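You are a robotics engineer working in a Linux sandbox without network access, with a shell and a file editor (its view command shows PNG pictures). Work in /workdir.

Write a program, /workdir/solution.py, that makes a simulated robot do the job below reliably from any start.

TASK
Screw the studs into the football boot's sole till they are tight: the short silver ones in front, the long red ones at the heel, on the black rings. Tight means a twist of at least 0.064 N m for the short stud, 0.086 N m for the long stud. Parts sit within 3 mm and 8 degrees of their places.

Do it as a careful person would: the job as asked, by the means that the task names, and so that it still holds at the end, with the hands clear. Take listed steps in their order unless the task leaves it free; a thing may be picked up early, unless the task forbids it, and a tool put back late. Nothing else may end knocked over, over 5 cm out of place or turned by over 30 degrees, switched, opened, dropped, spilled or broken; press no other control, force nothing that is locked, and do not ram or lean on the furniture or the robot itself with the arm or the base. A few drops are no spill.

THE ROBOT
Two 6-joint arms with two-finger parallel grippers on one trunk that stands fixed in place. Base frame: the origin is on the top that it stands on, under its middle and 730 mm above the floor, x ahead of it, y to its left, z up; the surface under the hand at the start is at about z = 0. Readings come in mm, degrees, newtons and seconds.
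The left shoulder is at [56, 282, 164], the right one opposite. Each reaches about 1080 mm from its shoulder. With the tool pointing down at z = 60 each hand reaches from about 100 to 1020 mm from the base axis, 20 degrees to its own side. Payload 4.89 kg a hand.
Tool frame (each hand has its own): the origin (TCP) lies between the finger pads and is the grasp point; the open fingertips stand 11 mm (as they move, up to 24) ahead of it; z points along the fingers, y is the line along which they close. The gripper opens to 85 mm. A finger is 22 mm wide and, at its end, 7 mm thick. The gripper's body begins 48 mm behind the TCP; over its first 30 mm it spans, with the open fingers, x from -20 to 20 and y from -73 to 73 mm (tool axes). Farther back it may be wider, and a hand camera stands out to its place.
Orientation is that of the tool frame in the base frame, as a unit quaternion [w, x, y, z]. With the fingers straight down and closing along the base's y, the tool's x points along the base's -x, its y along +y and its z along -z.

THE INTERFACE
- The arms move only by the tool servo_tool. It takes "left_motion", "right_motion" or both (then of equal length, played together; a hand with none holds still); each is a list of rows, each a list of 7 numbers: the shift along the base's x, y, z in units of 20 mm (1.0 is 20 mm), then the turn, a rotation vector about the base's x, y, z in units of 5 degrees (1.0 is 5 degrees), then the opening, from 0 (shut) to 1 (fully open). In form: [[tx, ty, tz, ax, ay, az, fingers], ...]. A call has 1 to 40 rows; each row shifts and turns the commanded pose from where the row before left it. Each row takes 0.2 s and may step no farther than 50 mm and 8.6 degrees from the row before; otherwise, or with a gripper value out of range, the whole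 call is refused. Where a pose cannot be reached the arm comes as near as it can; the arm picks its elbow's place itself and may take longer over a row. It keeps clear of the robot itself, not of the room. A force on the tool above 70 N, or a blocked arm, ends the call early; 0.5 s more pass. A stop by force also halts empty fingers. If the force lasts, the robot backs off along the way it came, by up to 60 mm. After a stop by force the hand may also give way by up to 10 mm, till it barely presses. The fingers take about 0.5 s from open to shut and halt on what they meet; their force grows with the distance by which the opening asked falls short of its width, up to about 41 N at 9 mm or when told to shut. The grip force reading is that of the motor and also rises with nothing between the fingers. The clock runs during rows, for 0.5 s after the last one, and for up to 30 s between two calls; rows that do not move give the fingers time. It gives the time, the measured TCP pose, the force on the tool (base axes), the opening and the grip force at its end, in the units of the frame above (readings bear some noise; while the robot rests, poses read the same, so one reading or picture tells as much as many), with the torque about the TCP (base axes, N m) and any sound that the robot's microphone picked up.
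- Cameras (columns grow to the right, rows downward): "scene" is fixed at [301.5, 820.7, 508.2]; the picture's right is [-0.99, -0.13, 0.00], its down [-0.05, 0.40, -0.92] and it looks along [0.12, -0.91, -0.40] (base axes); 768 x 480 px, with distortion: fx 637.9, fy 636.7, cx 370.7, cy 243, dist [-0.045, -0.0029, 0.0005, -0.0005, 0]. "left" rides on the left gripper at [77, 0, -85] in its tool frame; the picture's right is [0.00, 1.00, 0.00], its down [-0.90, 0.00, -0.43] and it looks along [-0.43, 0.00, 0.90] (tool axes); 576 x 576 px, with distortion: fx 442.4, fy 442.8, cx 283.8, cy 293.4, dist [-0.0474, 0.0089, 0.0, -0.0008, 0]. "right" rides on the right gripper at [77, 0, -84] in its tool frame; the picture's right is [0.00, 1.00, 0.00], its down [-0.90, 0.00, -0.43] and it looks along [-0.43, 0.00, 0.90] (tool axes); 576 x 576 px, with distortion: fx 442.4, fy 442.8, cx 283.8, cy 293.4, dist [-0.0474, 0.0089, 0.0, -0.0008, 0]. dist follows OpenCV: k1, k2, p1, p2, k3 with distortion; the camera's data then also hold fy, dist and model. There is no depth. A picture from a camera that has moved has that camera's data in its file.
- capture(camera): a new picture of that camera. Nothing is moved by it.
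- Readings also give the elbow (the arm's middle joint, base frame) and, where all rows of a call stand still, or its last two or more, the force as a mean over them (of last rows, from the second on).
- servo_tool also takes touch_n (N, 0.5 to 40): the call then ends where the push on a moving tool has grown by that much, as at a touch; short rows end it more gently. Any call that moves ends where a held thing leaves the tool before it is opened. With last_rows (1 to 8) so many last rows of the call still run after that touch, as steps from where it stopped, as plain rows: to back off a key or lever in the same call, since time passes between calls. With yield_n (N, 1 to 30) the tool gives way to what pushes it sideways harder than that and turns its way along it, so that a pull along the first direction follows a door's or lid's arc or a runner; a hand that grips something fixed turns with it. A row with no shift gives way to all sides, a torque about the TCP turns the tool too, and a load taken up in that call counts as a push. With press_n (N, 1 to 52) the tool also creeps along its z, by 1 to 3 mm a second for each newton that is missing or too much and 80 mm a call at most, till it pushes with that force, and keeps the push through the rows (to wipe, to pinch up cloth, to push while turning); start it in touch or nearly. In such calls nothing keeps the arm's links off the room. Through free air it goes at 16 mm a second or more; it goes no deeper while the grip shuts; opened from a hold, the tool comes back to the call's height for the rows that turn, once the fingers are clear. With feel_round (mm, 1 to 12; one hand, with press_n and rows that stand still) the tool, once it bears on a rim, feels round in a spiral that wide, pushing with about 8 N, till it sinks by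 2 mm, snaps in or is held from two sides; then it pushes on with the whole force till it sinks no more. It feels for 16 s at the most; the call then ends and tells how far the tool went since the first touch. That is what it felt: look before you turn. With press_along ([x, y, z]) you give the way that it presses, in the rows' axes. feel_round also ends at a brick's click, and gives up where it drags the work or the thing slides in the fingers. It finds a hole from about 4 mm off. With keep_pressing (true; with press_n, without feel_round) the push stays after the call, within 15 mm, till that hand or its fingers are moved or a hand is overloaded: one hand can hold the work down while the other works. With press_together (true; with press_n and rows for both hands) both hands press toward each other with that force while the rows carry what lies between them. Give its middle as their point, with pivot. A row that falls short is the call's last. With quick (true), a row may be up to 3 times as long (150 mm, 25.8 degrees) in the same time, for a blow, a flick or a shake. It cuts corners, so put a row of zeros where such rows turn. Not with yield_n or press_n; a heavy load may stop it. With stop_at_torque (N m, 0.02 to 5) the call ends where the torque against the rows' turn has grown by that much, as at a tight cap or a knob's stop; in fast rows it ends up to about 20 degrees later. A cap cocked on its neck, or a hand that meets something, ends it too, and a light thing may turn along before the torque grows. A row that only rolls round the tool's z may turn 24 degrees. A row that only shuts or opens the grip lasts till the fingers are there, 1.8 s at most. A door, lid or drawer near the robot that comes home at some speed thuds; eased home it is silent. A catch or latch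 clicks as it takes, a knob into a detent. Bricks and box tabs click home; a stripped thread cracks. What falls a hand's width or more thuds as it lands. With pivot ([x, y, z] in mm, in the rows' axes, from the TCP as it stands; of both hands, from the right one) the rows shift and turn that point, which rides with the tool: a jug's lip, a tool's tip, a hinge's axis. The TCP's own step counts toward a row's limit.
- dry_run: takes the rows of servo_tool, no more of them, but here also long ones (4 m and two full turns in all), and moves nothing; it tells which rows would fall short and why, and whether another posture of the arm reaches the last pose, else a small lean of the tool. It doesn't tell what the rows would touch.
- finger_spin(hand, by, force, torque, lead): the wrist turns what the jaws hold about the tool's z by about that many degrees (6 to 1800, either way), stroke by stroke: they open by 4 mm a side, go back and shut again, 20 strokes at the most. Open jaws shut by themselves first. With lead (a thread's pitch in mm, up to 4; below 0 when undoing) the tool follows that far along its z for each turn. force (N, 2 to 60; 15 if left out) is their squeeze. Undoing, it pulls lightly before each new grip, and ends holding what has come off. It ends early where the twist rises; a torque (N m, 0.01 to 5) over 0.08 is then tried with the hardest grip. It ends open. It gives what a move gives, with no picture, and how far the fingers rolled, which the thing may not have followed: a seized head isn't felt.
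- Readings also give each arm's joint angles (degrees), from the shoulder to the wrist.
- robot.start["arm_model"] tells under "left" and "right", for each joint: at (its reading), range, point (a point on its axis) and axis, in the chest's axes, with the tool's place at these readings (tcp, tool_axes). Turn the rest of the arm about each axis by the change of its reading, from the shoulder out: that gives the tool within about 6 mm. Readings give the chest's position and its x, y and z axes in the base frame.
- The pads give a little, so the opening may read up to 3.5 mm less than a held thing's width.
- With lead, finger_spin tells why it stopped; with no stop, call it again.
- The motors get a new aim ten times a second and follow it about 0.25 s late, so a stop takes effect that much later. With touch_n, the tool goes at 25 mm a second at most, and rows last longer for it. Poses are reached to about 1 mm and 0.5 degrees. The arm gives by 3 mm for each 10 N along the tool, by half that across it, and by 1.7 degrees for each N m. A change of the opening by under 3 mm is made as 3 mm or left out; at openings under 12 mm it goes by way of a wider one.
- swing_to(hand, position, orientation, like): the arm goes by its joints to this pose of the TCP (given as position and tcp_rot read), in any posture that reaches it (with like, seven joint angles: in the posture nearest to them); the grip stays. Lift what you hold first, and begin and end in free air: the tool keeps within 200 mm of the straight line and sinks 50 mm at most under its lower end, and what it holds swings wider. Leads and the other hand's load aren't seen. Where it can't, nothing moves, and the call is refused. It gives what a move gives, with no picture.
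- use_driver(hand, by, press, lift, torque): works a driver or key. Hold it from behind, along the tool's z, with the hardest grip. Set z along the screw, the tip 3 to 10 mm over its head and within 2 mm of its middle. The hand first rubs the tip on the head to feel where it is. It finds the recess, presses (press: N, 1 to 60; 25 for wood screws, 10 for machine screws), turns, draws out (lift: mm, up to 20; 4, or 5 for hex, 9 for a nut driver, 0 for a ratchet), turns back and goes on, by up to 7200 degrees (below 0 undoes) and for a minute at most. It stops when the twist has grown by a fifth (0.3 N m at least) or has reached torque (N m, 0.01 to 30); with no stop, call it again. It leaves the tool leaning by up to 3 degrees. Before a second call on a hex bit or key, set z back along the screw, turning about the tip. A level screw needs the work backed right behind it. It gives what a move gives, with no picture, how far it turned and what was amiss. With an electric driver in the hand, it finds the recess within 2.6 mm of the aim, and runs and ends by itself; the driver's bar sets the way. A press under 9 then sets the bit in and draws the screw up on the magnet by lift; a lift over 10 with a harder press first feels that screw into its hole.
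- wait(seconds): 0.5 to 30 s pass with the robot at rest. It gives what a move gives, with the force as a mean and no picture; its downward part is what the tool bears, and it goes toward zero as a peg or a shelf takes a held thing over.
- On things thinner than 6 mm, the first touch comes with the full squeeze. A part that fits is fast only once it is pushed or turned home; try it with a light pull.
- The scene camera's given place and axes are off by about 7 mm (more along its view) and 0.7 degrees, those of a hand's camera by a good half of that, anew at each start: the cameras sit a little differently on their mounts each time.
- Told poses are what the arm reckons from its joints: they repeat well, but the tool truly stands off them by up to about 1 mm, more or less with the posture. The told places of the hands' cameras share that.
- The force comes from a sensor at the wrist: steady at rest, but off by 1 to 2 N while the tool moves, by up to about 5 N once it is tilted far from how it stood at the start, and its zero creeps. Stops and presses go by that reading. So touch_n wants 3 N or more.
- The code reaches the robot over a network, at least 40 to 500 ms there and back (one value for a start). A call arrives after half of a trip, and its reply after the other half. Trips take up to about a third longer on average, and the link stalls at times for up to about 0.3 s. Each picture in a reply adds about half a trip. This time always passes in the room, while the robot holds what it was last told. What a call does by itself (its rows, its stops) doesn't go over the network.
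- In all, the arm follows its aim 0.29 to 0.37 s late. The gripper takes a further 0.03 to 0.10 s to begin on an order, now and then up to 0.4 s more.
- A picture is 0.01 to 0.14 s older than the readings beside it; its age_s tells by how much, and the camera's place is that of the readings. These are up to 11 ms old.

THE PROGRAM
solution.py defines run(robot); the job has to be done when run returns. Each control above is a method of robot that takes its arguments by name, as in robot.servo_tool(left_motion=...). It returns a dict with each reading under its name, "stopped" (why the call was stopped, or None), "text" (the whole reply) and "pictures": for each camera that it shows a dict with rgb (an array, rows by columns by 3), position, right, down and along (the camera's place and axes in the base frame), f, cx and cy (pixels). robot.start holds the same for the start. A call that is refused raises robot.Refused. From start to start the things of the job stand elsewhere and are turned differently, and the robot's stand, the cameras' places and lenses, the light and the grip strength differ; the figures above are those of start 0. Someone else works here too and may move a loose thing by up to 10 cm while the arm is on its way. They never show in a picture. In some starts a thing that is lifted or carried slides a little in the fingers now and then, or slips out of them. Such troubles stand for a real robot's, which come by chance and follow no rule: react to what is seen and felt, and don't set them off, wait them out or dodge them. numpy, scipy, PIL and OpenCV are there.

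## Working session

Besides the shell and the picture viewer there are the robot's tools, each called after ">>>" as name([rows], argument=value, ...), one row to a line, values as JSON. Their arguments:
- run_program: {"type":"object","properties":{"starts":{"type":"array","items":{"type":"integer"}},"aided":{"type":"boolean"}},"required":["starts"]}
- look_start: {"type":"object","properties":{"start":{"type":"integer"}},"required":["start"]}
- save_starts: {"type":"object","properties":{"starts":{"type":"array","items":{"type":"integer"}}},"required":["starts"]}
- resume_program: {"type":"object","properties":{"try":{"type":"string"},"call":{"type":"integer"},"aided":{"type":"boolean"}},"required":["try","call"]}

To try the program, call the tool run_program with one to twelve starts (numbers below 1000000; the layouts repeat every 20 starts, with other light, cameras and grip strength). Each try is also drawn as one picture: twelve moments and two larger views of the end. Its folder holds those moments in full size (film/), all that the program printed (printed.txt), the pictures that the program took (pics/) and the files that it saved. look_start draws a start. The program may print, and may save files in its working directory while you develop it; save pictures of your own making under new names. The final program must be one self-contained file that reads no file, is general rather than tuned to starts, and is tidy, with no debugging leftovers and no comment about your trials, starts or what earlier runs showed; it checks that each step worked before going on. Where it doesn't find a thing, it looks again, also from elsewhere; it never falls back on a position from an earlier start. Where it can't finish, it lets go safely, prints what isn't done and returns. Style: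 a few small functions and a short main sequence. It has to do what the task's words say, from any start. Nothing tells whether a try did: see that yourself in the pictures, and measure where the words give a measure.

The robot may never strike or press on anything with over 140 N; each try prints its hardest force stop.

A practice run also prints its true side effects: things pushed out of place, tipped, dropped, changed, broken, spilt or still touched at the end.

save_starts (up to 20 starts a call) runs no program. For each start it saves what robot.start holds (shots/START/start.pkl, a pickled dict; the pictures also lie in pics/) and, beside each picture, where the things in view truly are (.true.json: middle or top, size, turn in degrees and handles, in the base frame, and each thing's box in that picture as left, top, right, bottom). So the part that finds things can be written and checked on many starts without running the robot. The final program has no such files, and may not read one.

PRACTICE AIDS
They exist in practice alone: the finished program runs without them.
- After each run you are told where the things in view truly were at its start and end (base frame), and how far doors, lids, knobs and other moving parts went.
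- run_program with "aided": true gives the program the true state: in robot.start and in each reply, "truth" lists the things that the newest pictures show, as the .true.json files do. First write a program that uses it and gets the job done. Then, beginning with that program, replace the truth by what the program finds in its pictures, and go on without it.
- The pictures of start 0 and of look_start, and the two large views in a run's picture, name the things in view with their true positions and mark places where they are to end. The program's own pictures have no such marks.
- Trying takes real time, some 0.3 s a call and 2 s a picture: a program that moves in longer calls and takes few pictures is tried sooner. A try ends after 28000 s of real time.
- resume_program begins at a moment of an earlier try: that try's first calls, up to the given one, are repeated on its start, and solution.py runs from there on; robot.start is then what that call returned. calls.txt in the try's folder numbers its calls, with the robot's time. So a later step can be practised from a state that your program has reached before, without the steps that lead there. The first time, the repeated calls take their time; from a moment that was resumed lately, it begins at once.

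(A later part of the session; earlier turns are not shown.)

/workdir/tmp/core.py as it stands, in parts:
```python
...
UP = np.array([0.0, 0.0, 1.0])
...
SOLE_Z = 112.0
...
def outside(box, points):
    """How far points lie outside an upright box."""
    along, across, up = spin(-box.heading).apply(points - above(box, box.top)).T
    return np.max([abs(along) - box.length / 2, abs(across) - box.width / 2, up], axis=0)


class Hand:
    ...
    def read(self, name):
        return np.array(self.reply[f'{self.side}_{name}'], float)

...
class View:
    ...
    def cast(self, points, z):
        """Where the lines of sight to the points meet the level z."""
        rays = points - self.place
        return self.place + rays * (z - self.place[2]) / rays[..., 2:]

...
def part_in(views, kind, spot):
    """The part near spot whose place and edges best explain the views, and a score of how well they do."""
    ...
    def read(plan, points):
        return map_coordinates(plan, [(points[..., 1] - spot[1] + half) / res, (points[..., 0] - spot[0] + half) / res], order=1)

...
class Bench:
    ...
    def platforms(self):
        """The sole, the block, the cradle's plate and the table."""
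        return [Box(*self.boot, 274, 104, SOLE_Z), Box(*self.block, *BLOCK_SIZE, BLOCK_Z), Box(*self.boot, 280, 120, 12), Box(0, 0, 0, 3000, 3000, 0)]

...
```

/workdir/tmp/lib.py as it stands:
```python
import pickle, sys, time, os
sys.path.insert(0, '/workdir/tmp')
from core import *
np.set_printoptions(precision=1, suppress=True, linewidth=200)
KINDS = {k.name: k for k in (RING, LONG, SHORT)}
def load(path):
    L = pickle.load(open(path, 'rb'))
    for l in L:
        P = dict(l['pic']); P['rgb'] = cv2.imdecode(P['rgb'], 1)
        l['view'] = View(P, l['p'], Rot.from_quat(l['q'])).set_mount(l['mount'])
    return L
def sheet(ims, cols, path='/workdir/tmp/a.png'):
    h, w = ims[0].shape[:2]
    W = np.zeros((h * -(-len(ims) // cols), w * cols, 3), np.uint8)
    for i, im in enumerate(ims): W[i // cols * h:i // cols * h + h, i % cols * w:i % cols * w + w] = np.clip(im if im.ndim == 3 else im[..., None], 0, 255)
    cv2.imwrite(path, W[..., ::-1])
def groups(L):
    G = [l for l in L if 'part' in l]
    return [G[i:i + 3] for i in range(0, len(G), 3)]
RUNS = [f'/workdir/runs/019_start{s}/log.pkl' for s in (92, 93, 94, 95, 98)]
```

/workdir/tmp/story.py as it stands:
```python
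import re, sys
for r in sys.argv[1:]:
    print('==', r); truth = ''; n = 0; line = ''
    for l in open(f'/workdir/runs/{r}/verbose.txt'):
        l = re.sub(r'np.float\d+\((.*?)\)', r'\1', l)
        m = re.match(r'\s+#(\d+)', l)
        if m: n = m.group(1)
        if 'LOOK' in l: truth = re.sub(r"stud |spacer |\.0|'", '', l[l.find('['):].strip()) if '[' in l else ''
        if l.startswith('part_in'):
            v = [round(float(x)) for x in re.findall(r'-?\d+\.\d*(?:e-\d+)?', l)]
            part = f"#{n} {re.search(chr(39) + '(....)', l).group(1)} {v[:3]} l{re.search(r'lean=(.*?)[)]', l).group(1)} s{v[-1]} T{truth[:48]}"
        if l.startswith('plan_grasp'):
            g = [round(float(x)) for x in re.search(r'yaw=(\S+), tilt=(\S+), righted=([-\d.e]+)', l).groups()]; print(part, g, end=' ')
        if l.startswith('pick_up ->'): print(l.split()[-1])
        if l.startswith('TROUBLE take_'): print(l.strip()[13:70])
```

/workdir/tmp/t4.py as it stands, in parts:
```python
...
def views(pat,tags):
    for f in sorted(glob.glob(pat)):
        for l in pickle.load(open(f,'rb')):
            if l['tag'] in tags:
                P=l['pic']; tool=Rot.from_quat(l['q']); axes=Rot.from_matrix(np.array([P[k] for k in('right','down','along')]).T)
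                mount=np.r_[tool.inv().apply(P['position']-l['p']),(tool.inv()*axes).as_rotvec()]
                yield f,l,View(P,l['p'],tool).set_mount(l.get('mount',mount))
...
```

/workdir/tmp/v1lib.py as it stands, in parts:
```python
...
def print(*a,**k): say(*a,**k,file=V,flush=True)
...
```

```bash
cd /workdir; cat tmp/core.py | sed -n 420,806p; echo ------; cat tmp/hidden.py
```

```text
            way = (b - a) @ [1, 1j, 0]
            match = -(read(edges, (a + b) / 2) * np.exp(-2j * np.angle(way))).real
            score += ((match - 0.25) * abs(way) * shown).sum(1)
            score += 100 * read(blob, view.cast(x[:3].T, spot[2])) / blob[75:-75, 75:-75].max()
        return -score / len(views)

    bounds = [*zip(spot - [14, 14, 20], spot + [14, 14, 20]), (-200, 200)]
    fits = {lean: differential_evolution(misfit, bounds, (lean,), 'rand1bin', 150, 15, 0.002, (0.3, 0.8), 0.9, seed=0,
                                         polish=False, updating='deferred', vectorized=True)
            for lean in ([0] if kind is RING else LEANS)}
    lean = min(fits, key=lambda lean: fits[lean].fun + 5 * (lean == 0))  # the wide top earns more than the shank's tip
    return Part(kind, fits[lean].x[:3], fits[lean].x[3], lean), -fits[lean].fun


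# ---- Finding the boot and the block

def sockets_of(boot):
    return spin(boot[2]).apply(SOCKETS) + above(boot, 0)


def find_boot(hand):
    """The boot's x, y and heading, to a few mm."""
    for spot in [(310, 190), (250, 80), (420, 250), (200, 280), (420, 50), (330, -80)]:
        spot, yaw = above(spot, SOLE_Z), 0
        for _ in range(3):
            middle, heading = sole_in(hand.look_down(spot, 310, yaw, 90))
            if middle is None:
                break
            if heading is not None and gap(middle, spot) < 20:
                return np.r_[(middle + spin(heading).apply([18.5, 0, 0]))[:2], heading + 1]
            spot, yaw = middle, yaw + 60 if heading is None else wrap(heading + 90, 180)
    raise Trouble('the boot is not to be seen')


def calibrate(hand, boot):
    """Fits the camera's mount and the boot's place to the front sockets, seen from all round. None if they don't agree."""
    views = []
    for yaw, z in (-100, 230), (0, 260), (110, 230), (120, 175), (10, 175), (-100, 175):
        hand.move(above(sockets_of(boot)[2:].mean(0), z), yaw=yaw, rest=2)
        views.append(hand.look())

    def misfit(x, seen):
        errors = [view.set_mount(x[:6]).pixel(sockets_of(x[6:])[k]) - uv for view, k, uv in seen]
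        return np.concatenate(errors + [(x[:6] - hand.mount) / [20, 20, 20, .03, .03, .03]])

    x = np.r_[hand.mount, boot]
    for reach in 18, 4:
        bores = [(view, k, bore_near(view.set_mount(x[:6]), sockets_of(x[6:])[k], reach)) for view in views for k in range(2, 6)]
        seen = [(view, k, view.pixel(bore)) for view, k, bore in bores if bore is not None]
        fit = least_squares(misfit, x, args=(seen,), loss='soft_l1', f_scale=0.5, x_scale=[1, 1, 1, .01, .01, .01, 1, 1, 1])
        x = fit.x
    if len(seen) < 16 or np.percentile(abs(fit.fun), 90) > 1.5:
        return None
    hand.mount = x[:6]
    return x[6:]


def find_block(hand, last=None):
    """The block's x, y and heading, and the parts that stand in it."""
    for spot in [(300, -125) if last is None else last, (300, -250), (420, -125), (200, -100), (330, 20)]:
        spot = above(spot, BLOCK_Z)
        for yaw in WORK_YAW, 0, 120:
            spot, heading, parts = block_in(hand.look_down(spot, 280, yaw, 75))
            if spot is None:
                break
            if heading is not None:
                return np.r_[spot[:2], heading], parts
    raise Trouble('the stud block is not to be seen')


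class Bench:
    """What is known of the things on the table."""

    def __init__(self):
        self.boot = self.block = None
        self.parts, self.fitted, self.failed_grasps = [], [], []

    def survey(self, hand):
        for _ in range(3):
            self.boot = calibrate(hand, find_boot(hand))
            if self.boot is not None:
                self.block, self.parts = find_block(hand)
                return
        raise Trouble("the boot's sockets are not to be seen")

    @property
    def clearing(self):
        """A place beside the block with room for the hand all round."""
        return np.array([455, min(self.block[1] - 160, -405), 0])

    def platforms(self):
        """The sole, the block, the cradle's plate and the table."""
        return [Box(*self.boot, 274, 104, SOLE_Z), Box(*self.block, *BLOCK_SIZE, BLOCK_Z), Box(*self.boot, 280, 120, 12), Box(0, 0, 0, 3000, 3000, 0)]

    def bounds(self):
        """The room left to the leaflet behind the work, to the trunk, to the arm's own foot and to the table's end."""
        behind = max(self.boot[0], self.block[0]) + 190
        return [Box(behind + 500, 0, 0, 1000, 590, 300), Box(0, 0, 0, 140, 2000, 300),
                Box(*FOOT[:2], 0, 380, 380, 300), Box(500, -1020, 0, 2000, 1000, 60)]

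    def obstacles(self):
        standing = [Box(*part.middle[:2], 0, 20, 20, 36) for part in self.parts]
        fitted = [Box(*sockets_of(self.boot)[n, :2], 0, 18, 18, 138) for kind, n in self.fitted if kind is not RING]
        return self.platforms() + self.bounds() + standing + fitted

    def stray_at(self, view, speck, kind):
        """The true place of a speck that may lie higher than the table. None if it belongs there or is out of bounds."""
        spots = [(view.cast(speck, box.top + 8), box) for box in self.platforms()]
        spot = next(spot for spot, box in spots if outside(box, spot - 9 * UP) < 0)
        known = [part.middle for part in self.parts] + [sockets_of(self.boot)[n] for k, n in self.fitted if k is kind]
        if all(outside(box, spot) > 55 for box in self.bounds()) and all(np.linalg.norm(spot - k) > 14 for k in known):
            return spot
        return None


# ---- Getting back a part that has got away

def find_stray(hand, bench, kind):
    """Searches the table, beginning near the hand, and looks at whatever may be the part from three sides."""
    middle = (bench.boot + bench.block) / 2
    posts = [(middle[0] + x, middle[1] + y, yaw) for x in (-110, 110) for y, yaw in ((-260, 90), (-40, 90), (180, 90), (230, -90))]
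    posts += [(*bench.clearing[:2] + [-30, 40], 90), (*bench.boot[:2], wrap(bench.boot[2] + 90, 180))]
    tried = []
    hand.opening = 60
    for post in sorted(posts, key=lambda post: gap(post, hand.position)):
        view = hand.look_down(above(post, 0), 300, post[2], 80)
        for spot in (bench.stray_at(view, speck, kind) for speck in specks_in(view, kind)):
            if spot is not None and all(gap(spot, other) > 5 for other in tried):
                tried.append(spot)
                place = above(spot, max(spot[2] + 77, 165 * (gap(spot, bench.boot) < 270)))
                hand.travel(place, 90)
                views = []
                for yaw in 90, 0, -90:
                    hand.move(place, yaw=yaw, rest=2)
                    views.append(hand.look())
                part, score = part_in(views, kind, spot)
                if score > kind.likeness:
                    return part
    raise Trouble(f'the {kind.name} is not to be seen')


def gripper_points():
    """Points on the outside of the opened fingers, the body and the camera, in the tool frame."""
    sections = [(11, 16, TIPS), (11, 23, TIPS), (11, 26, 12), (11, 30, -5), (14, 48, -25), (20, 68, -55), (38, 25, -75), (40, 25, -120)]
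    points = [(x * i, y * j, z) for x, y, z in sections for i in (-1, 0, 1) for j in (-1, 1)]
    return np.array(points + [(x, y, -70) for x in (60, 100) for y in (-25, 25)])


def leeway(kind):
    """By how much the fingers may stay above a grasp's height: at a ring they are sent down till they touch."""
    return 6 if kind is RING else 2.5


def plan_grasp(hand, bench, part):
    """The clearest, squarest grasp on a stray part that has not failed and lets it be turned toward upright."""
    midway = hand.yaw + hand.wrist  # the yaw at the middle of the wrist's range
    period = 90 if part.lean % 180 else 60
    yaws = np.concatenate([part.heading + np.arange(0, 360, period), *(box.heading + np.arange(0, 360, 90) for box in bench.platforms()[:2])])
    points, obstacles, options = gripper_points(), bench.obstacles(), []
    for yaw, tilt, shift in product(midway + wrap(yaws - midway), (0, -18, 20, 40), (0, -5, 5)):
        aside = shift + (6 * np.sign(tilt) if part.kind is RING else 2.5 * (part.lean > 0))
        tcp = part.middle + attitude(yaw, tilt).apply([aside, 0, 4 - TIPS])
        room = min(3, *(outside(box, tcp + attitude(yaw, tilt).apply(points) + (leeway(part.kind) + 2) * UP).min() for box in obstacles))
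        facing = -np.cos(np.radians(yaw - part.heading)) if part.lean % 180 else 1  # 1 where more tilt raises the part
        righted = tilt + part.lean - LEANS[part.lean]
        if facing < 0.98 or righted > 73:
            righted = tilt
        askew = abs(wrap(yaw - part.heading, period)) * (part.kind is not RING)
        failed = any(gap(tcp, g.tcp) < 15 and abs(wrap(yaw - g.yaw, 180)) < 25 for g in bench.failed_grasps)
        if room > -2 and abs(yaw - midway) < 160 and abs(aside) < 8:
            merit = 20 * room + (righted - tilt) / 3 + 4 * facing - abs(tilt) / 4 - askew - 2 * abs(shift) - 100 * failed
            options.append((merit - abs(yaw - midway) / 100, Grasp(tcp, yaw, tilt, righted)))
    if not options:
        raise Trouble(f'the {part.kind.name} lies out of reach')
    return max(options, key=lambda option: option[0])[1]


def caught(hand):
    """Tells by a light pull whether what the fingers hold is fast."""
    z = hand.position[2]
    hand.play(hand.rows([(2 * UP, STILL)] * 2) + hand.rests(2))
    return hand.position[2] - z < 1 and hand.read('wrist_force')[2] < -2


def pick_up(hand, kind, grasp):
    """Grips a stray part and tells whether that worked."""
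    hand.opening = 32
    hand.rise()
    hand.move(above(grasp.tcp, hand.position[2]), yaw=grasp.yaw, tilt=grasp.tilt)
    if not hand.move(grasp.tcp + 22 * UP, tilt=grasp.tilt, touch_n=7):
        hand.settle(grasp.tcp + 20 * UP, grasp.tilt)
        hand.feel_down(grasp.tcp, grasp.tilt)
    if hand.position[2] > grasp.tcp[2] + leeway(kind):
        return False
    hand.grip(0)
    if hand.read('opening') > kind.width - 1.5 and not caught(hand):
        return True
    hand.grip(32)
    return False


def set_down(hand, bench, tilt):
    """Sets what the fingers hold on the table."""
    hand.travel(above(bench.clearing, TRAVEL_Z), -20)
    hand.move(above(bench.clearing, 70), above(bench.clearing, 45), tilt=tilt, rest=2)
    hand.feel_down(above(bench.clearing, 5), tilt)
    hand.grip(32)
    hand.rise()


def take_stray(hand, bench, kind):
    """Like take_from_block, for a part that lies about. It is first stood upright where there is room."""
    for _ in range(6):
        part = find_stray(hand, bench, kind)
        grasp = plan_grasp(hand, bench, part)
        if not pick_up(hand, kind, grasp):
            bench.failed_grasps.append(grasp)
            let_go(hand, bench)
            continue
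        offset = attitude(grasp.yaw).inv().apply(part.middle - hand.position)[0]
        hand.rise()
        if part.lean == grasp.tilt == 0 and abs(offset) < 2 and hand.holds(kind):
            hand.move(hand.position, yaw=WORK_YAW)
            return offset
        set_down(hand, bench, grasp.righted)
    raise Trouble(f'the {kind.name} could not be taken up again')


def let_go(hand, bench):
    """Frees the fingers without dropping anything and lifts them clear."""
    with suppress(Trouble):
        if hand.opening == 0 and hand.read('opening') > 10 and not caught(hand):
            hand.rise()
            set_down(hand, bench, 0)
    with suppress(Trouble):
        hand.grip(32)
        hand.rise()


# ---- Taking and fitting a part

def take_from_block(hand, bench, kind):
    """Grips a part that stands in the block and tells how far its axis is off the TCP's, along the tool's x."""
    hand.opening = kind.width + 14
    for _ in range(4):
        part = next((p for p in bench.parts if p.kind is kind), None)
        seen = part and part_near(hand.look_down(part.middle, 165, WORK_YAW), kind, part.middle, 6)
        if seen:
            yaw = WORK_YAW + (0 if kind is RING else wrap(seen.heading - WORK_YAW, 60))
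            hand.move(above(seen.middle, 150), above(seen.middle, 72), yaw=yaw, rest=2)
            if part_near(hand.look(), kind, seen.middle, 4):
                hand.move(above(seen.middle, 62), rest=0)
                if not hand.move(above(seen.middle, kind.grip_z), step=5, touch_n=5) or hand.position[2] < kind.grip_z + 1.5:
                    hand.grip(0)
                    if hand.holds(kind):
                        bench.parts = [p for p in bench.parts if p is not part]
                        offset = hand.rotation.inv().apply(above(seen.middle - hand.position, 0))[0]
                        hand.move(hand.position + 12 * UP, step=6, rest=0)
                        return offset
                    hand.grip(kind.width + 14)
        bench.block, bench.parts = find_block(hand, bench.block)
    raise Trouble(f'no {kind.name} could be taken')


def aim(hand, bench, kind, number, offset, z):
    """Brings the held part over a socket with the TCP at height z, and tells where the socket is."""
    yaw = hand.yaw
    for _ in range(3):
        expected = sockets_of(bench.boot)[number]
        hand.travel(above(expected, 178), yaw)
        if not hand.holds(kind):
            raise Trouble(f'the {kind.name} slipped out of the fingers')
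        socket = bore_near(hand.look(), expected, 9)
        if socket is not None:
            bench.boot[:2] += (socket - expected)[:2]
            hand.settle(above(socket - hand.rotation.apply([offset, 0, 0]), z))
            return socket
        bench.boot = find_boot(hand)
    raise Trouble('the socket is not to be seen')


def lay_ring(hand, bench, kind, number, offset):
    socket = aim(hand, bench, kind, number, offset, SOLE_Z + TIPS + 10)
    hand.move(above(hand.position, SOLE_Z + TIPS + 1.2), step=3, touch_n=4)
    hand.grip(kind.width + 8)
    hand.move(above(hand.position, 180), step=15, rest=2)
    if not any(gap(ring, socket) < 1.8 for ring in rings_in(hand.look(), above(socket, SOLE_Z + 4), 8)):
        raise Trouble('the ring is not round its socket')


def start_thread(hand, bench, kind, number, offset):
    """Sets the held stud into its socket and turns it till the thread has it. Tells where the socket is."""
    yaw = hand.yaw
    for attempt in range(3):
        socket = aim(hand, bench, kind, number, offset, kind.seat_z + TIPS + 16)
        hand.play(hand.rests(7), press_n=5)
        if attempt:
            hand.play(hand.rests(3), press_n=6, feel_round=3)
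        hand.play(hand.rolls(165 - hand.wrist, 14), press_n=4)
        if not hand.holds(kind):
            raise Trouble(f'the {kind.name} slipped out of the fingers')
        if caught(hand):
            return socket
        hand.move(above(hand.position, 178))
        hand.move(hand.position, yaw=yaw)
    raise Trouble('the thread does not catch')


def regrip(hand, kind):
    """Lets go of the stud, winds the wrist back by whole flats and grips again."""
    loose = kind.width + 10
    back = 60 * ((hand.wrist + 150) // 60)
    hand.opening = 0
    hand.play(hand.rests(2, loose) + hand.rolls(-back, 23.5, loose) + hand.rests(1, loose) + hand.rests(3))
    if not hand.holds(kind):
        raise Trouble(f'the {kind.name} is not between the fingers')


def snug(hand, kind):
    """Turns on in small steps and tells whether the twist rose well over what is tight."""
    if hand.wrist > 130:
        regrip(hand, kind)
    for _ in range(14):
        hand.play(hand.rolls(2.5, 5) + hand.rests(2))
        if hand.read('torque')[2] > kind.twist + 0.07:
            return True
    return False


def screw_in(hand, bench, kind, number, offset):
    socket = start_thread(hand, bench, kind, number, offset)
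    hand.grip(kind.width + 10)
    hand.settle(above(socket, kind.seat_z + TIPS + 2.3))
    turned = 0
    while turned < 2700:
        regrip(hand, kind)
        begin = hand.wrist
        stopped = hand.play(hand.rolls(165 - begin, 23.5 if turned < 1100 else 12), stop_at_torque=0.06)
        turned += hand.wrist - begin
        if stopped and snug(hand, kind):
            break
    if not 1500 < turned < 2700:
        raise Trouble(f'the {kind.name} does not get tight on its seat')
    hand.grip(kind.width + 10)
    hand.move(above(hand.position, 180), step=20, rest=0)


def fit(hand, bench, kind, number):
    """Fits one part to its socket, going after it if it gets away."""
    for take in take_from_block, take_stray, take_stray, take_from_block, take_stray:
        try:
            offset = take(hand, bench, kind)
            (lay_ring if kind is RING else screw_in)(hand, bench, kind, number, offset)
            bench.fitted.append((kind, number))
            return
        except Trouble as trouble:
            print(f'Socket {number + 1}: {trouble}')
            let_go(hand, bench)


def fold_away(left):
    """Draws the left arm in and turns it toward the trunk, high over the table."""
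    base = above(left.robot.start['arm_model']['left']['point'][0], 0)
    heading = left.read('joint angles')[0]
    here = spin(heading).apply(left.position - base)
    folded = np.array([200, here[1], 620])
    way = [base + spin(-heading).apply(p) for p in np.linspace(here, folded, 14)]
    way += [base + spin(-a).apply(folded) for a in np.linspace(heading, 55, 11)[1:]]
    left.play(left.rows((shift, STILL) for shift in np.diff(way, axis=0)) + left.rests(1))


def run(robot):
    hand, bench = Hand(robot, 'right'), Bench()
    try:
        fold_away(Hand(robot, 'left'))
        hand.move(above(hand.position, 350), [330, -100, 330], yaw=0)
        bench.survey(hand)
        for kind, number in STEPS:
            if kind is not LONG or (RING, number) in bench.fitted:
                fit(hand, bench, kind, number)
        hand.move(above(hand.position, 280))
    except (Trouble, robot.Refused) as trouble:
        print(f'Stopped: {trouble}')
        let_go(hand, bench)
    for kind, number in STEPS:
        if (kind, number) not in bench.fitted:
            print(f'Not done: the {kind.name} of socket {number + 1}')
------
import sys, glob, re; sys.path.insert(0,'/workdir/tmp')
from lib import *
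ims=[]
for f in sorted(glob.glob('/workdir/runs/02[346]_*/log.pkl')):
    L=pickle.load(open(f,'rb')); done=[]
    boot=np.array(re.search(r'calibrate -> \[(.*?)\]',open(f[:-7]+'verbose.txt').read()).group(1).split(),float)
    sole=Box(*boot,274,104,SOLE_Z); LL=None
    for i in range(1,len(L)-2):
        if all(l['tag'].startswith('find_stray') for l in L[i:i+3]) and np.linalg.norm(L[i]['p']-L[i+2]['p'])<4 and (not L[i-1]['tag'].startswith('find_stray') or np.linalg.norm(L[i]['p']-L[i-1]['p'])>4):
            for t in sum((l['truth'] for l in L[i:i+3]),[]):
                c=np.array(t['centre'],float)
                if t['name'] in KINDS and gap(c,L[i]['p'])<12 and c[2]<30 and outside(sole,above(c,0))<45 and all(gap(c,d)>8 for d in done):
                    done.append(c); LL=LL or load(f); V=[l['view'] for l in LL[i:i+3]]; k=KINDS[t['name']]
                    clear=[outside(sole,v.cast(c,SOLE_Z)-100*UP) for v in V]
                    if min(clear)>8: continue
                    a=part_in(V,k,c); V2=[V[j] for j in np.argsort(clear)[1:]]; b=part_in(V2,k,c)
                    print(f[14:26],t['name'][:5],t['tilt'],np.round(clear),'3:',round(a[1]),a[0].lean,(a[0].middle-c).round(0),'2:',round(b[1]),b[0].lean,(b[0].middle-c).round(0),flush=True)
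```

```bash
cd /workdir; python - <<'E'
s=open('tmp/core.py').read()
s=s.replace('''            return spot
        return None


# ---- Getting back''','''            return spot
        return None

    def unhidden(self, views, spot):
        """The views of a spot, less the worst one if the boot stands in its way."""
        room = [outside(self.platforms()[0], view.cast(spot, SOLE_Z) - 100 * UP) for view in views]
        if spot[2] > SOLE_Z or min(room) > 8:
            return views
        return [views[i] for i in np.argsort(room)[1:]]


# ---- Getting back''')
s=s.replace("part, score = part_in(views, kind, spot)","part, score = part_in(bench.unhidden(views, spot), kind, spot)")
open('tmp/core.py','w').write(s)
E
python -m pyflakes tmp/core.py 2>&1 | head; grep -n "unhidden" tmp/core.py; cat tmp/drops.py; cat tmp/debug.py | head -80; cat tmp/core.py tmp/debug.py tmp/drops.py > solution.py; python -c "import solution"
```

```text
python3.13: No module named pyflakes
534:    def unhidden(self, views, spot):
562:                part, score = part_in(bench.unhidden(views, spot), kind, spot)

# ---- deliberate drops
STEPS = [(RING, 0), (LONG, 0), (SHORT, 2)]
_aim = aim; DROPPED = set()
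def aim(hand, bench, kind, number, offset, z):
    if (kind, number) not in DROPPED:
        DROPPED.add((kind, number))
        rng = np.random.default_rng(int(bench.boot[0] * 70 + bench.boot[1] * 10) + len(DROPPED))
        hand.move(above(hand.position, 190))
        d = above(sockets_of(bench.boot)[number], 190) - hand.position
        n = int(np.linalg.norm(d) / 45) + 1; k = rng.integers(0, n + 1)
        hand.play(hand.rows([(d / n, STILL)] * k) + hand.rows([(d / n, STILL)] * (n - k), kind.width + 5) + hand.rests(3, kind.width + 5))
        hand.grip(0)
    return _aim(hand, bench, kind, number, offset, z)
def screw_in(hand, bench, kind, number, offset):
    start_thread(hand, bench, kind, number, offset)
    hand.grip(kind.width + 10)
    hand.move(above(hand.position, 180), step=20, rest=0)


# ---- development instrumentation
import pickle, re, sys, traceback
np.set_printoptions(precision=2, suppress=True, linewidth=220)
V = open('verbose.txt', 'w'); LOG = []; CALLS = [0]
def note(*a): print(*a, file=V, flush=True)
_play, _look, _run = Hand.play, Hand.look, run
def who(depth=2):
    f = sys._getframe(depth); names = []
    while f and f.f_code.co_name not in ('run', '<module>'):
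        if f.f_code.co_name not in ('wrapped', 'play', 'noted', 'look', '<lambda>'): names.append(f.f_code.co_name)
        f = f.f_back
    return '<'.join(names[:3])
def play(self, rows, **o):
    try: return _play(self, rows, **o)
    finally: noted(self, rows, o)
def noted(self, rows, o):
    l = self.reply; k = self.side
    extra = [x[:200] for x in l['text'].split('\n') if not x.startswith(('left_', 'right_', 'chest', 'time', 'right joints', 'left joints', 'head pan'))]
    note(f"  #{CALLS[0]} t{l['time']} {who()} n{len(rows)} {o or ''} {l[k+'_position']} y{self.yaw:.1f} p{self.tilt:.1f} F{l[k+'_wrist_force']} Tz {l[k+'_torque'][2]} op {l[k+'_opening']} {l[k+'_finger_force']} j6 {self.wrist}", extra or '')
class Spy:
    def __init__(s, r): s._r = r; s.start = r.start; s.last = None; s.Refused = r.Refused
    def __getattr__(s, n):
        f = getattr(s._r, n)
        def g(**k):
            CALLS[0] += 1; s.last = f(**k); return s.last
        return g
def look(self):
    v = _look(self); r = self.robot.last; T = r.get('truth') or []
    P = dict(r['pictures'][self.side]); P['rgb'] = cv2.imencode('.png', P['rgb'])[1]
    LOG.append(dict(tag=who(), call=CALLS[0], pic=P, p=self.position, q=self.rotation.as_quat(), mount=self.mount, truth=T, op=float(self.read('opening'))))
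    near = [f"{t['name']} {self.rotation.inv().apply(t['centre'] - self.position)} tilt {t['tilt']}" for t in T if t['name'] in ('short stud', 'long stud', 'spacer ring') and np.linalg.norm(t['centre'] - self.position) < 34]
    if 'find_stray' in who(): near = [f"{t['name']} {t['centre']} tilt {t['tilt']}" for t in T if t['name'] in ('short stud', 'long stud', 'spacer ring') and gap(t['centre'], self.position) < 25]
    note(f'  #{CALLS[0]} LOOK {len(LOG) - 1} {who()}', near or '')
    return v
Hand.play, Hand.look = play, look
def trace(name, loud=False):
    f = globals().get(name)
    if f is None: return
    def wrapped(*a, **k):
        try: r = f(*a, **k)
        except Trouble as e:
            note(f'TROUBLE {name}: {e}')
            if loud: print(f'#{CALLS[0]} {name} trouble: {e}')
            raise
        note(f'{name} ->', re.sub(r'Kind\(name=(.*?),.*?\)\)\)', r'\1', ' '.join(str(r).split()))[:200]); return r
    globals()[name] = wrapped
for n in ('find_boot calibrate find_block part_near rings_in aim caught snug take_from_block start_thread sole_in part_in plan_grasp pick_up take_stray').split(): trace(n)
def run(robot):
    try: _run(Spy(robot))
    finally: pickle.dump(LOG, open('log.pkl', 'wb'))
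```

>>> run_program(starts=[160,161,163,164,166,168,169,170], aided=true)

```text
start 160: the program ran to its end; ended at 479 s after 222 calls; force stops 0; side effects: none; picture: runs/027_start160/film.png
truly, at the start (base frame, mm): boot cradle middle [310.0, 177.0, 58.0], turned -142.0 degrees; spacer ring middle [321.0, -166.0, 26.0], turned -90.0 degrees; spacer ring middle [369.0, -166.0, 26.0], turned -90.0 degrees; short stud middle [321.0, -36.0, 20.0], turned -90.0 degrees; short stud middle [369.0, -36.0, 20.0], turned -90.0 degrees; short stud middle [321.0, -80.0, 20.0], turned -90.0 degrees; short stud middle [369.0, -80.0, 20.0], turned -90.0 degrees; long stud middle [321.0, -124.0, 22.0], turned -90.0 degrees; long stud middle [369.0, -124.0, 22.0], turned -90.0 degrees; boot stud leaflet middle [668.0, 29.0, 133.0], turned -99.0 degrees; pink t-shirt middle [699.0, 463.0, 46.0], its own corners (two of the hem, then the upper outer ends) [[797.0, 421.0, 2.0], [765.0, 439.0, 2.0], [796.0, 503.0, 31.0], [794.0, 489.0, 4.0]], the middle of its top edge [640.0, 485.0, 79.0], 12% lying open; stud block middle [345.0, -100.0, 14.0], turned -90.0 degrees
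truly, at the end (base frame, mm): boot cradle middle [310.0, 177.0, 58.0], turned -142.0 degrees; spacer ring middle [397.0, 217.0, 114.0], turned 26.0 degrees; spacer ring middle [369.0, -166.0, 26.0], turned -90.0 degrees; short stud middle [321.0, -36.0, 20.0], turned -90.0 degrees; short stud middle [310.0, 141.0, 121.0], turned -141.0 degrees; short stud middle [321.0, -80.0, 20.0], turned -90.0 degrees; short stud middle [369.0, -80.0, 20.0], turned -90.0 degrees; long stud middle [539.0, -176.0, 8.0], turned 46.0 degrees; long stud middle [397.0, 218.0, 127.0], turned 97.0 degrees; stud block middle [345.0, -100.0, 14.0], turned -90.0 degrees; boot stud leaflet middle [668.0, 29.0, 133.0], turned -99.0 degrees
Socket 1: the spacer ring slipped out of the fingers
Socket 1: the long stud slipped out of the fingers
Socket 1: the long stud is not to be seen
Socket 1: the long stud is not to be seen
Socket 3: the short stud slipped out of the fingers

start 161: the program ran to its end; ended at 365 s after 170 calls; force stops 0; side effects: none; picture: runs/027_start161/film.png
truly, at the start (base frame, mm): boot cradle middle [294.0, 213.0, 58.0], turned -33.0 degrees; spacer ring middle [280.0, -165.0, 26.0], turned -86.0 degrees; spacer ring middle [328.0, -162.0, 26.0], turned -86.0 degrees; short stud middle [271.0, -36.0, 20.0], turned -86.0 degrees; short stud middle [319.0, -32.0, 20.0], turned -86.0 degrees; short stud middle [274.0, -80.0, 20.0], turned -86.0 degrees; short stud middle [322.0, -76.0, 20.0], turned -86.0 degrees; long stud middle [277.0, -124.0, 22.0], turned -86.0 degrees; long stud middle [325.0, -120.0, 22.0], turned -86.0 degrees; pink t-shirt middle [649.0, 463.0, 46.0], its own corners (two of the hem, then the upper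 outer ends) [[747.0, 421.0, 2.0], [715.0, 440.0, 2.0], [746.0, 503.0, 31.0], [744.0, 489.0, 4.0]], the middle of its top edge [590.0, 485.0, 79.0], 12% lying open; boot stud leaflet middle [596.0, 71.0, 133.0], turned -93.0 degrees; stud block middle [299.0, -98.0, 14.0], turned -86.0 degrees
truly, at the end (base frame, mm): boot cradle middle [294.0, 213.0, 58.0], turned -33.0 degrees; spacer ring middle [228.0, 283.0, 114.0], turned 135.0 degrees; spacer ring middle [328.0, -162.0, 26.0], turned -86.0 degrees; short stud middle [271.0, -36.0, 20.0], turned -86.0 degrees; short stud middle [328.0, 225.0, 121.0], turned 102.0 degrees; short stud middle [274.0, -80.0, 20.0], turned -86.0 degrees; short stud middle [322.0, -76.0, 20.0], turned -86.0 degrees; long stud middle [227.0, 283.0, 127.0], turned 111.0 degrees; long stud middle [325.0, -120.0, 22.0], turned -86.0 degrees; boot stud leaflet middle [596.0, 71.0, 133.0], turned -93.0 degrees; stud block middle [299.0, -98.0, 14.0], turned -86.0 degrees
Socket 1: the spacer ring slipped out of the fingers
Socket 1: the long stud slipped out of the fingers
Socket 3: the short stud slipped out of the fingers

start 163: the program ran to its end; ended at 1007 s after 404 calls; force stops 0; side effects: none; picture: runs/027_start163/film.png
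truly, at the start (base frame, mm): boot cradle middle [307.0, 187.0, 58.0], turned -140.0 degrees; spacer ring middle [321.0, -166.0, 26.0], turned -90.0 degrees; spacer ring middle [369.0, -166.0, 26.0], turned -90.0 degrees; short stud middle [321.0, -36.0, 20.0], turned -90.0 degrees; short stud middle [369.0, -36.0, 20.0], turned -90.0 degrees; short stud middle [321.0, -80.0, 20.0], turned -90.0 degrees; short stud middle [369.0, -80.0, 20.0], turned -90.0 degrees; long stud middle [321.0, -124.0, 22.0], turned -90.0 degrees; long stud middle [369.0, -124.0, 22.0], turned -90.0 degrees; boot stud leaflet middle [673.0, -18.0, 133.0], turned -86.0 degrees; stud block middle [345.0, -100.0, 14.0], turned -90.0 degrees
truly, at the end (base frame, mm): boot cradle middle [307.0, 187.0, 58.0], turned -140.0 degrees; spacer ring middle [393.0, 230.0, 114.0], turned -53.0 degrees; spacer ring middle [369.0, -166.0, 26.0], turned -90.0 degrees; short stud middle [320.0, -35.0, 20.0], turned -89.0 degrees; short stud middle [308.0, 151.0, 121.0], turned -141.0 degrees; short stud middle [321.0, -80.0, 20.0], turned -90.0 degrees; short stud middle [370.0, -81.0, 20.0], turned -90.0 degrees; long stud middle [393.0, 230.0, 127.0], turned -142.0 degrees; long stud middle [369.0, -124.0, 22.0], turned -90.0 degrees; stud block middle [345.0, -100.0, 14.0], turned -90.0 degrees; boot stud leaflet middle [673.0, -18.0, 133.0], turned -86.0 degrees
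Socket 1: the spacer ring slipped out of the fingers
Socket 1: the long stud slipped out of the fingers
Socket 3: the short stud slipped out of the fingers

start 164: the program ran to its end; ended at 623 s after 259 calls; force stops 0; side effects: none; picture: runs/027_start164/film.png
truly, at the start (base frame, mm): boot cradle middle [307.0, 191.0, 58.0], turned -144.0 degrees; spacer ring middle [330.0, -165.0, 26.0], turned -90.0 degrees; spacer ring middle [378.0, -165.0, 26.0], turned -90.0 degrees; short stud middle [330.0, -35.0, 20.0], turned -90.0 degrees; short stud middle [378.0, -35.0, 20.0], turned -90.0 degrees; short stud middle [330.0, -79.0, 20.0], turned -90.0 degrees; short stud middle [378.0, -79.0, 20.0], turned -90.0 degrees; long stud middle [330.0, -123.0, 22.0], turned -90.0 degrees; long stud middle [378.0, -123.0, 22.0], turned -90.0 degrees; boot stud leaflet middle [615.0, 33.0, 133.0], turned -100.0 degrees; stud block middle [354.0, -99.0, 14.0], turned -90.0 degrees; pink t-shirt middle [699.0, 463.0, 46.0], its own corners (two of the hem, then the upper outer ends) [[797.0, 421.0, 2.0], [765.0, 439.0, 2.0], [796.0, 503.0, 31.0], [794.0, 489.0, 4.0]], the middle of its top edge [640.0, 485.0, 79.0], 12% lying open
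truly, at the end (base frame, mm): boot cradle middle [307.0, 190.0, 58.0], turned -144.0 degrees; spacer ring middle [396.0, 227.0, 114.0], turned -106.0 degrees; spacer ring middle [378.0, -165.0, 26.0], turned -90.0 degrees; short stud middle [330.0, -35.0, 20.0], turned -90.0 degrees; short stud middle [306.0, 154.0, 121.0], turned 39.0 degrees; short stud middle [330.0, -79.0, 20.0], turned -90.0 degrees; short stud middle [378.0, -79.0, 20.0], turned -90.0 degrees; long stud middle [396.0, 227.0, 127.0], turned -143.0 degrees; long stud middle [378.0, -123.0, 22.0], turned -90.0 degrees; stud block middle [354.0, -99.0, 14.0], turned -90.0 degrees; boot stud leaflet middle [615.0, 33.0, 133.0], turned -100.0 degrees
Socket 1: the spacer ring slipped out of the fingers
Socket 1: the long stud slipped out of the fingers
Socket 3: the short stud slipped out of the fingers

start 166: the program ran to its end; ended at 767 s after 370 calls; force stops 0; side effects: none; picture: runs/027_start166/film.png
truly, at the start (base frame, mm): boot cradle middle [320.0, 173.0, 58.0], turned -15.0 degrees; spacer ring middle [271.0, -216.0, 26.0], turned -90.0 degrees; spacer ring middle [319.0, -216.0, 26.0], turned -90.0 degrees; short stud middle [271.0, -86.0, 20.0], turned -90.0 degrees; short stud middle [319.0, -86.0, 20.0], turned -90.0 degrees; short stud middle [271.0, -130.0, 20.0], turned -90.0 degrees; short stud middle [319.0, -130.0, 20.0], turned -90.0 degrees; long stud middle [271.0, -174.0, 22.0], turned -90.0 degrees; long stud middle [319.0, -174.0, 22.0], turned -90.0 degrees; boot stud leaflet middle [598.0, -30.0, 133.0], turned -90.0 degrees; pink t-shirt middle [649.0, 413.0, 46.0], its own corners (two of the hem, then the upper outer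 ends) [[747.0, 371.0, 2.0], [715.0, 390.0, 2.0], [746.0, 453.0, 31.0], [744.0, 439.0, 4.0]], the middle of its top edge [590.0, 435.0, 79.0], 12% lying open
truly, at the end (base frame, mm): boot cradle middle [319.0, 172.0, 58.0], turned -15.0 degrees; spacer ring middle [234.0, 217.0, 114.0], turned -44.0 degrees; spacer ring middle [319.0, -216.0, 26.0], turned -90.0 degrees; short stud middle [271.0, -86.0, 20.0], turned -90.0 degrees; short stud middle [348.0, 195.0, 121.0], turned 99.0 degrees; short stud middle [271.0, -130.0, 20.0], turned -90.0 degrees; short stud middle [319.0, -130.0, 20.0], turned -90.0 degrees; long stud middle [234.0, 218.0, 127.0], turned 49.0 degrees; long stud middle [319.0, -174.0, 22.0], turned -90.0 degrees; boot stud leaflet middle [598.0, -30.0, 133.0], turned -90.0 degrees; pink t-shirt middle [649.0, 413.0, 46.0], its own corners (two of the hem, then the upper outer ends) [[747.0, 371.0, 2.0], [715.0, 390.0, 2.0], [746.0, 453.0, 31.0], [744.0, 439.0, 4.0]], the middle of its top edge [590.0, 435.0, 79.0], 12% lying open; stud block middle [295.0, -150.0, 14.0], turned -90.0 degrees
Socket 1: the spacer ring slipped out of the fingers
Socket 1: the long stud slipped out of the fingers
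Socket 1: stopped in row 5 (right hand): the held thing left the tool; the commanded pose is now the measured one
Socket 3: the short stud slipped out of the fingers

start 168: the program ran to its end; ended at 678 s after 296 calls; force stops 0; side effects: none; picture: runs/027_start168/film.png
truly, at the start (base frame, mm): boot cradle middle [314.0, 192.0, 58.0], turned 50.0 degrees; spacer ring middle [271.0, -216.0, 26.0], turned -90.0 degrees; spacer ring middle [319.0, -216.0, 26.0], turned -90.0 degrees; short stud middle [271.0, -86.0, 20.0], turned -90.0 degrees; short stud middle [319.0, -86.0, 20.0], turned -90.0 degrees; short stud middle [271.0, -130.0, 20.0], turned -90.0 degrees; short stud middle [319.0, -130.0, 20.0], turned -90.0 degrees; long stud middle [271.0, -174.0, 22.0], turned -90.0 degrees; long stud middle [319.0, -174.0, 22.0], turned -90.0 degrees; boot stud leaflet middle [627.0, -58.0, 133.0], turned -73.0 degrees; stud block middle [295.0, -150.0, 14.0], turned -90.0 degrees; pink t-shirt middle [649.0, 413.0, 46.0], its own corners (two of the hem, then the upper outer ends) [[747.0, 371.0, 2.0], [715.0, 390.0, 2.0], [746.0, 453.0, 31.0], [744.0, 439.0, 4.0]], the middle of its top edge [590.0, 435.0, 79.0], 12% lying open
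truly, at the end (base frame, mm): boot cradle middle [314.0, 192.0, 58.0], turned 50.0 degrees; spacer ring middle [94.0, 0.0, 2.0], turned 37.0 degrees; spacer ring middle [236.0, 135.0, 114.0], turned -90.0 degrees; short stud middle [271.0, -86.0, 20.0], turned -90.0 degrees; short stud middle [305.0, 228.0, 121.0], turned 163.0 degrees; short stud middle [271.0, -130.0, 20.0], turned -90.0 degrees; short stud middle [319.0, -131.0, 20.0], turned -90.0 degrees; long stud middle [236.0, 135.0, 127.0], turned -76.0 degrees; long stud middle [319.0, -174.0, 22.0], turned -90.0 degrees
Socket 1: the spacer ring slipped out of the fingers
Socket 1: the spacer ring is not to be seen
Socket 1: the spacer ring is not to be seen
Socket 1: the long stud slipped out of the fingers
Socket 3: the short stud slipped out of the fingers

start 169: the program ran to its end; ended at 604 s after 274 calls; force stops 0; side effects: none; picture: runs/027_start169/film.png
truly, at the start (base frame, mm): boot cradle middle [273.0, 216.0, 58.0], turned -61.0 degrees; spacer ring middle [271.0, -216.0, 26.0], turned -90.0 degrees; spacer ring middle [319.0, -216.0, 26.0], turned -90.0 degrees; short stud middle [271.0, -86.0, 20.0], turned -90.0 degrees; short stud middle [319.0, -86.0, 20.0], turned -90.0 degrees; short stud middle [271.0, -130.0, 20.0], turned -90.0 degrees; short stud middle [319.0, -130.0, 20.0], turned -90.0 degrees; long stud middle [271.0, -174.0, 22.0], turned -90.0 degrees; long stud middle [319.0, -174.0, 22.0], turned -90.0 degrees; boot stud leaflet middle [604.0, 1.0, 133.0], turned -92.0 degrees; stud block middle [295.0, -150.0, 14.0], turned -90.0 degrees; pink t-shirt middle [649.0, 413.0, 46.0], its own corners (two of the hem, then the upper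 outer ends) [[747.0, 371.0, 2.0], [715.0, 390.0, 2.0], [746.0, 453.0, 31.0], [744.0, 439.0, 4.0]], the middle of its top edge [590.0, 435.0, 79.0], 12% lying open
truly, at the end (base frame, mm): boot cradle middle [272.0, 216.0, 58.0], turned -61.0 degrees; spacer ring middle [246.0, 309.0, 114.0], turned -98.0 degrees; spacer ring middle [321.0, -218.0, 26.0], turned -92.0 degrees; short stud middle [309.0, 211.0, 121.0], turned 102.0 degrees; short stud middle [469.0, -202.0, 8.0], turned -74.0 degrees; short stud middle [324.0, -132.0, 20.0], turned -92.0 degrees; long stud middle [246.0, 309.0, 127.0], turned 170.0 degrees; long stud middle [322.0, -176.0, 22.0], turned -92.0 degrees; boot stud leaflet middle [604.0, 1.0, 133.0], turned -92.0 degrees
Socket 1: the spacer ring slipped out of the fingers
Socket 1: the long stud slipped out of the fingers
Socket 3: the short stud slipped out of the fingers
Socket 3: the short stud is not to be seen
Socket 3: the short stud is not to be seen
Socket 3: stopped in row 4 (right hand): the held thing left the tool; the commanded pose is now the measured one

start 170: the program ran to its end; ended at 561 s after 251 calls; force stops 0; side effects: none; picture: runs/027_start170/film.png
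truly, at the start (base frame, mm): boot cradle middle [293.0, 200.0, 58.0], turned -173.0 degrees; spacer ring middle [271.0, -216.0, 26.0], turned -90.0 degrees; spacer ring middle [319.0, -216.0, 26.0], turned -90.0 degrees; short stud middle [271.0, -86.0, 20.0], turned -90.0 degrees; short stud middle [319.0, -86.0, 20.0], turned -90.0 degrees; short stud middle [271.0, -130.0, 20.0], turned -90.0 degrees; short stud middle [319.0, -130.0, 20.0], turned -90.0 degrees; long stud middle [271.0, -174.0, 22.0], turned -90.0 degrees; long stud middle [319.0, -174.0, 22.0], turned -90.0 degrees; boot stud leaflet middle [655.0, 28.0, 133.0], turned -102.0 degrees; pink t-shirt middle [649.0, 413.0, 46.0], its own corners (two of the hem, then the upper outer ends) [[747.0, 371.0, 2.0], [715.0, 390.0, 2.0], [746.0, 453.0, 31.0], [744.0, 439.0, 4.0]], the middle of its top edge [590.0, 435.0, 79.0], 12% lying open
truly, at the end (base frame, mm): boot cradle middle [293.0, 199.0, 58.0], turned -173.0 degrees; spacer ring middle [389.0, 187.0, 114.0], turned -67.0 degrees; spacer ring middle [319.0, -216.0, 26.0], turned -90.0 degrees; short stud middle [271.0, -85.0, 20.0], turned -90.0 degrees; short stud middle [319.0, -86.0, 20.0], turned -90.0 degrees; short stud middle [274.0, 168.0, 121.0], turned 162.0 degrees; short stud middle [319.0, -130.0, 20.0], turned -90.0 degrees; long stud middle [389.0, 188.0, 127.0], turned 96.0 degrees; long stud middle [319.0, -174.0, 22.0], turned -90.0 degrees; stud block middle [295.0, -150.0, 14.0], turned -90.0 degrees; boot stud leaflet middle [655.0, 28.0, 133.0], turned -102.0 degrees
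Socket 1: the spacer ring slipped out of the fingers
Socket 1: the long stud slipped out of the fingers
Socket 3: the short stud slipped out of the fingers
```

```bash
cd /workdir; python tmp/story.py 027_start169 027_start160 2>&1 | cut -c1-220 | head -90
```

```text
== 027_start169
#53 spac [268, -108, 18] l0 s167 T[ring [269, -108, 18] tilt 0, short [271, -86, 2 [90, 0, 0] True
#93 long [238, 124, 9] l110 s122 T[long [237, 125, 8] tilt 105] [29, -18, -18] True
#117 long [466, -416, 7] l90 s134 T[long [465, -415, 8] tilt 90] [-31, -18, 72] True
#141 long [439, -399, 11] l0 s161 T[long [439, -399, 12] tilt 0] [10, 0, 0] True
stray: the short stud is not to be seen
stray: the short stud is not to be seen
#256 shor [325, -87, 20] l0 s134 T[short [325, -87, 20] tilt 0] [60, 0, 0] True
== 027_start160
#41 spac [382, 136, 4] l0 s168 T[ring [382, 136, 2] tilt 0] [-52, 40, 40] True
#65 spac [446, -402, 3] l0 s171 T[ring [447, -402, 2] tilt 0] [-10, 0, 0] True
stray: the long stud is not to be seen
stray: the long stud is not to be seen
#180 shor [313, 143, 120] l90 s136 T[short [313, 142, 120] tilt 90] [-83, -18, 72] True
#204 shor [439, -399, 11] l0 s133 T[short [439, -399, 10] tilt 0] [10, 0, 0] True
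```

```bash
cd /workdir; cp tmp/core.py solution.py; cp tmp/core.py tmp/core_v5.py; python -c "import solution"; grep -n -i -E "truth|pickle|open\(|debug|start [0-9]|trial|imwrite" solution.py; python - <<'E'
import ast,re
s=open('solution.py').read(); t=ast.parse(s)
names=[n.name for n in ast.walk(t) if isinstance(n,(ast.FunctionDef,ast.ClassDef))]
names+=[x.id for n in t.body if isinstance(n,ast.Assign) for x in n.targets if isinstance(x,ast.Name)]
names+=[a.asname or a.name for n in t.body if isinstance(n,(ast.Import,ast.ImportFrom)) for a in n.names]
print('used once only:',[n for n in names if len(re.findall(r'\b'+n+r'\b',s))<2])
E
```

```text
used once only: ['run']
```

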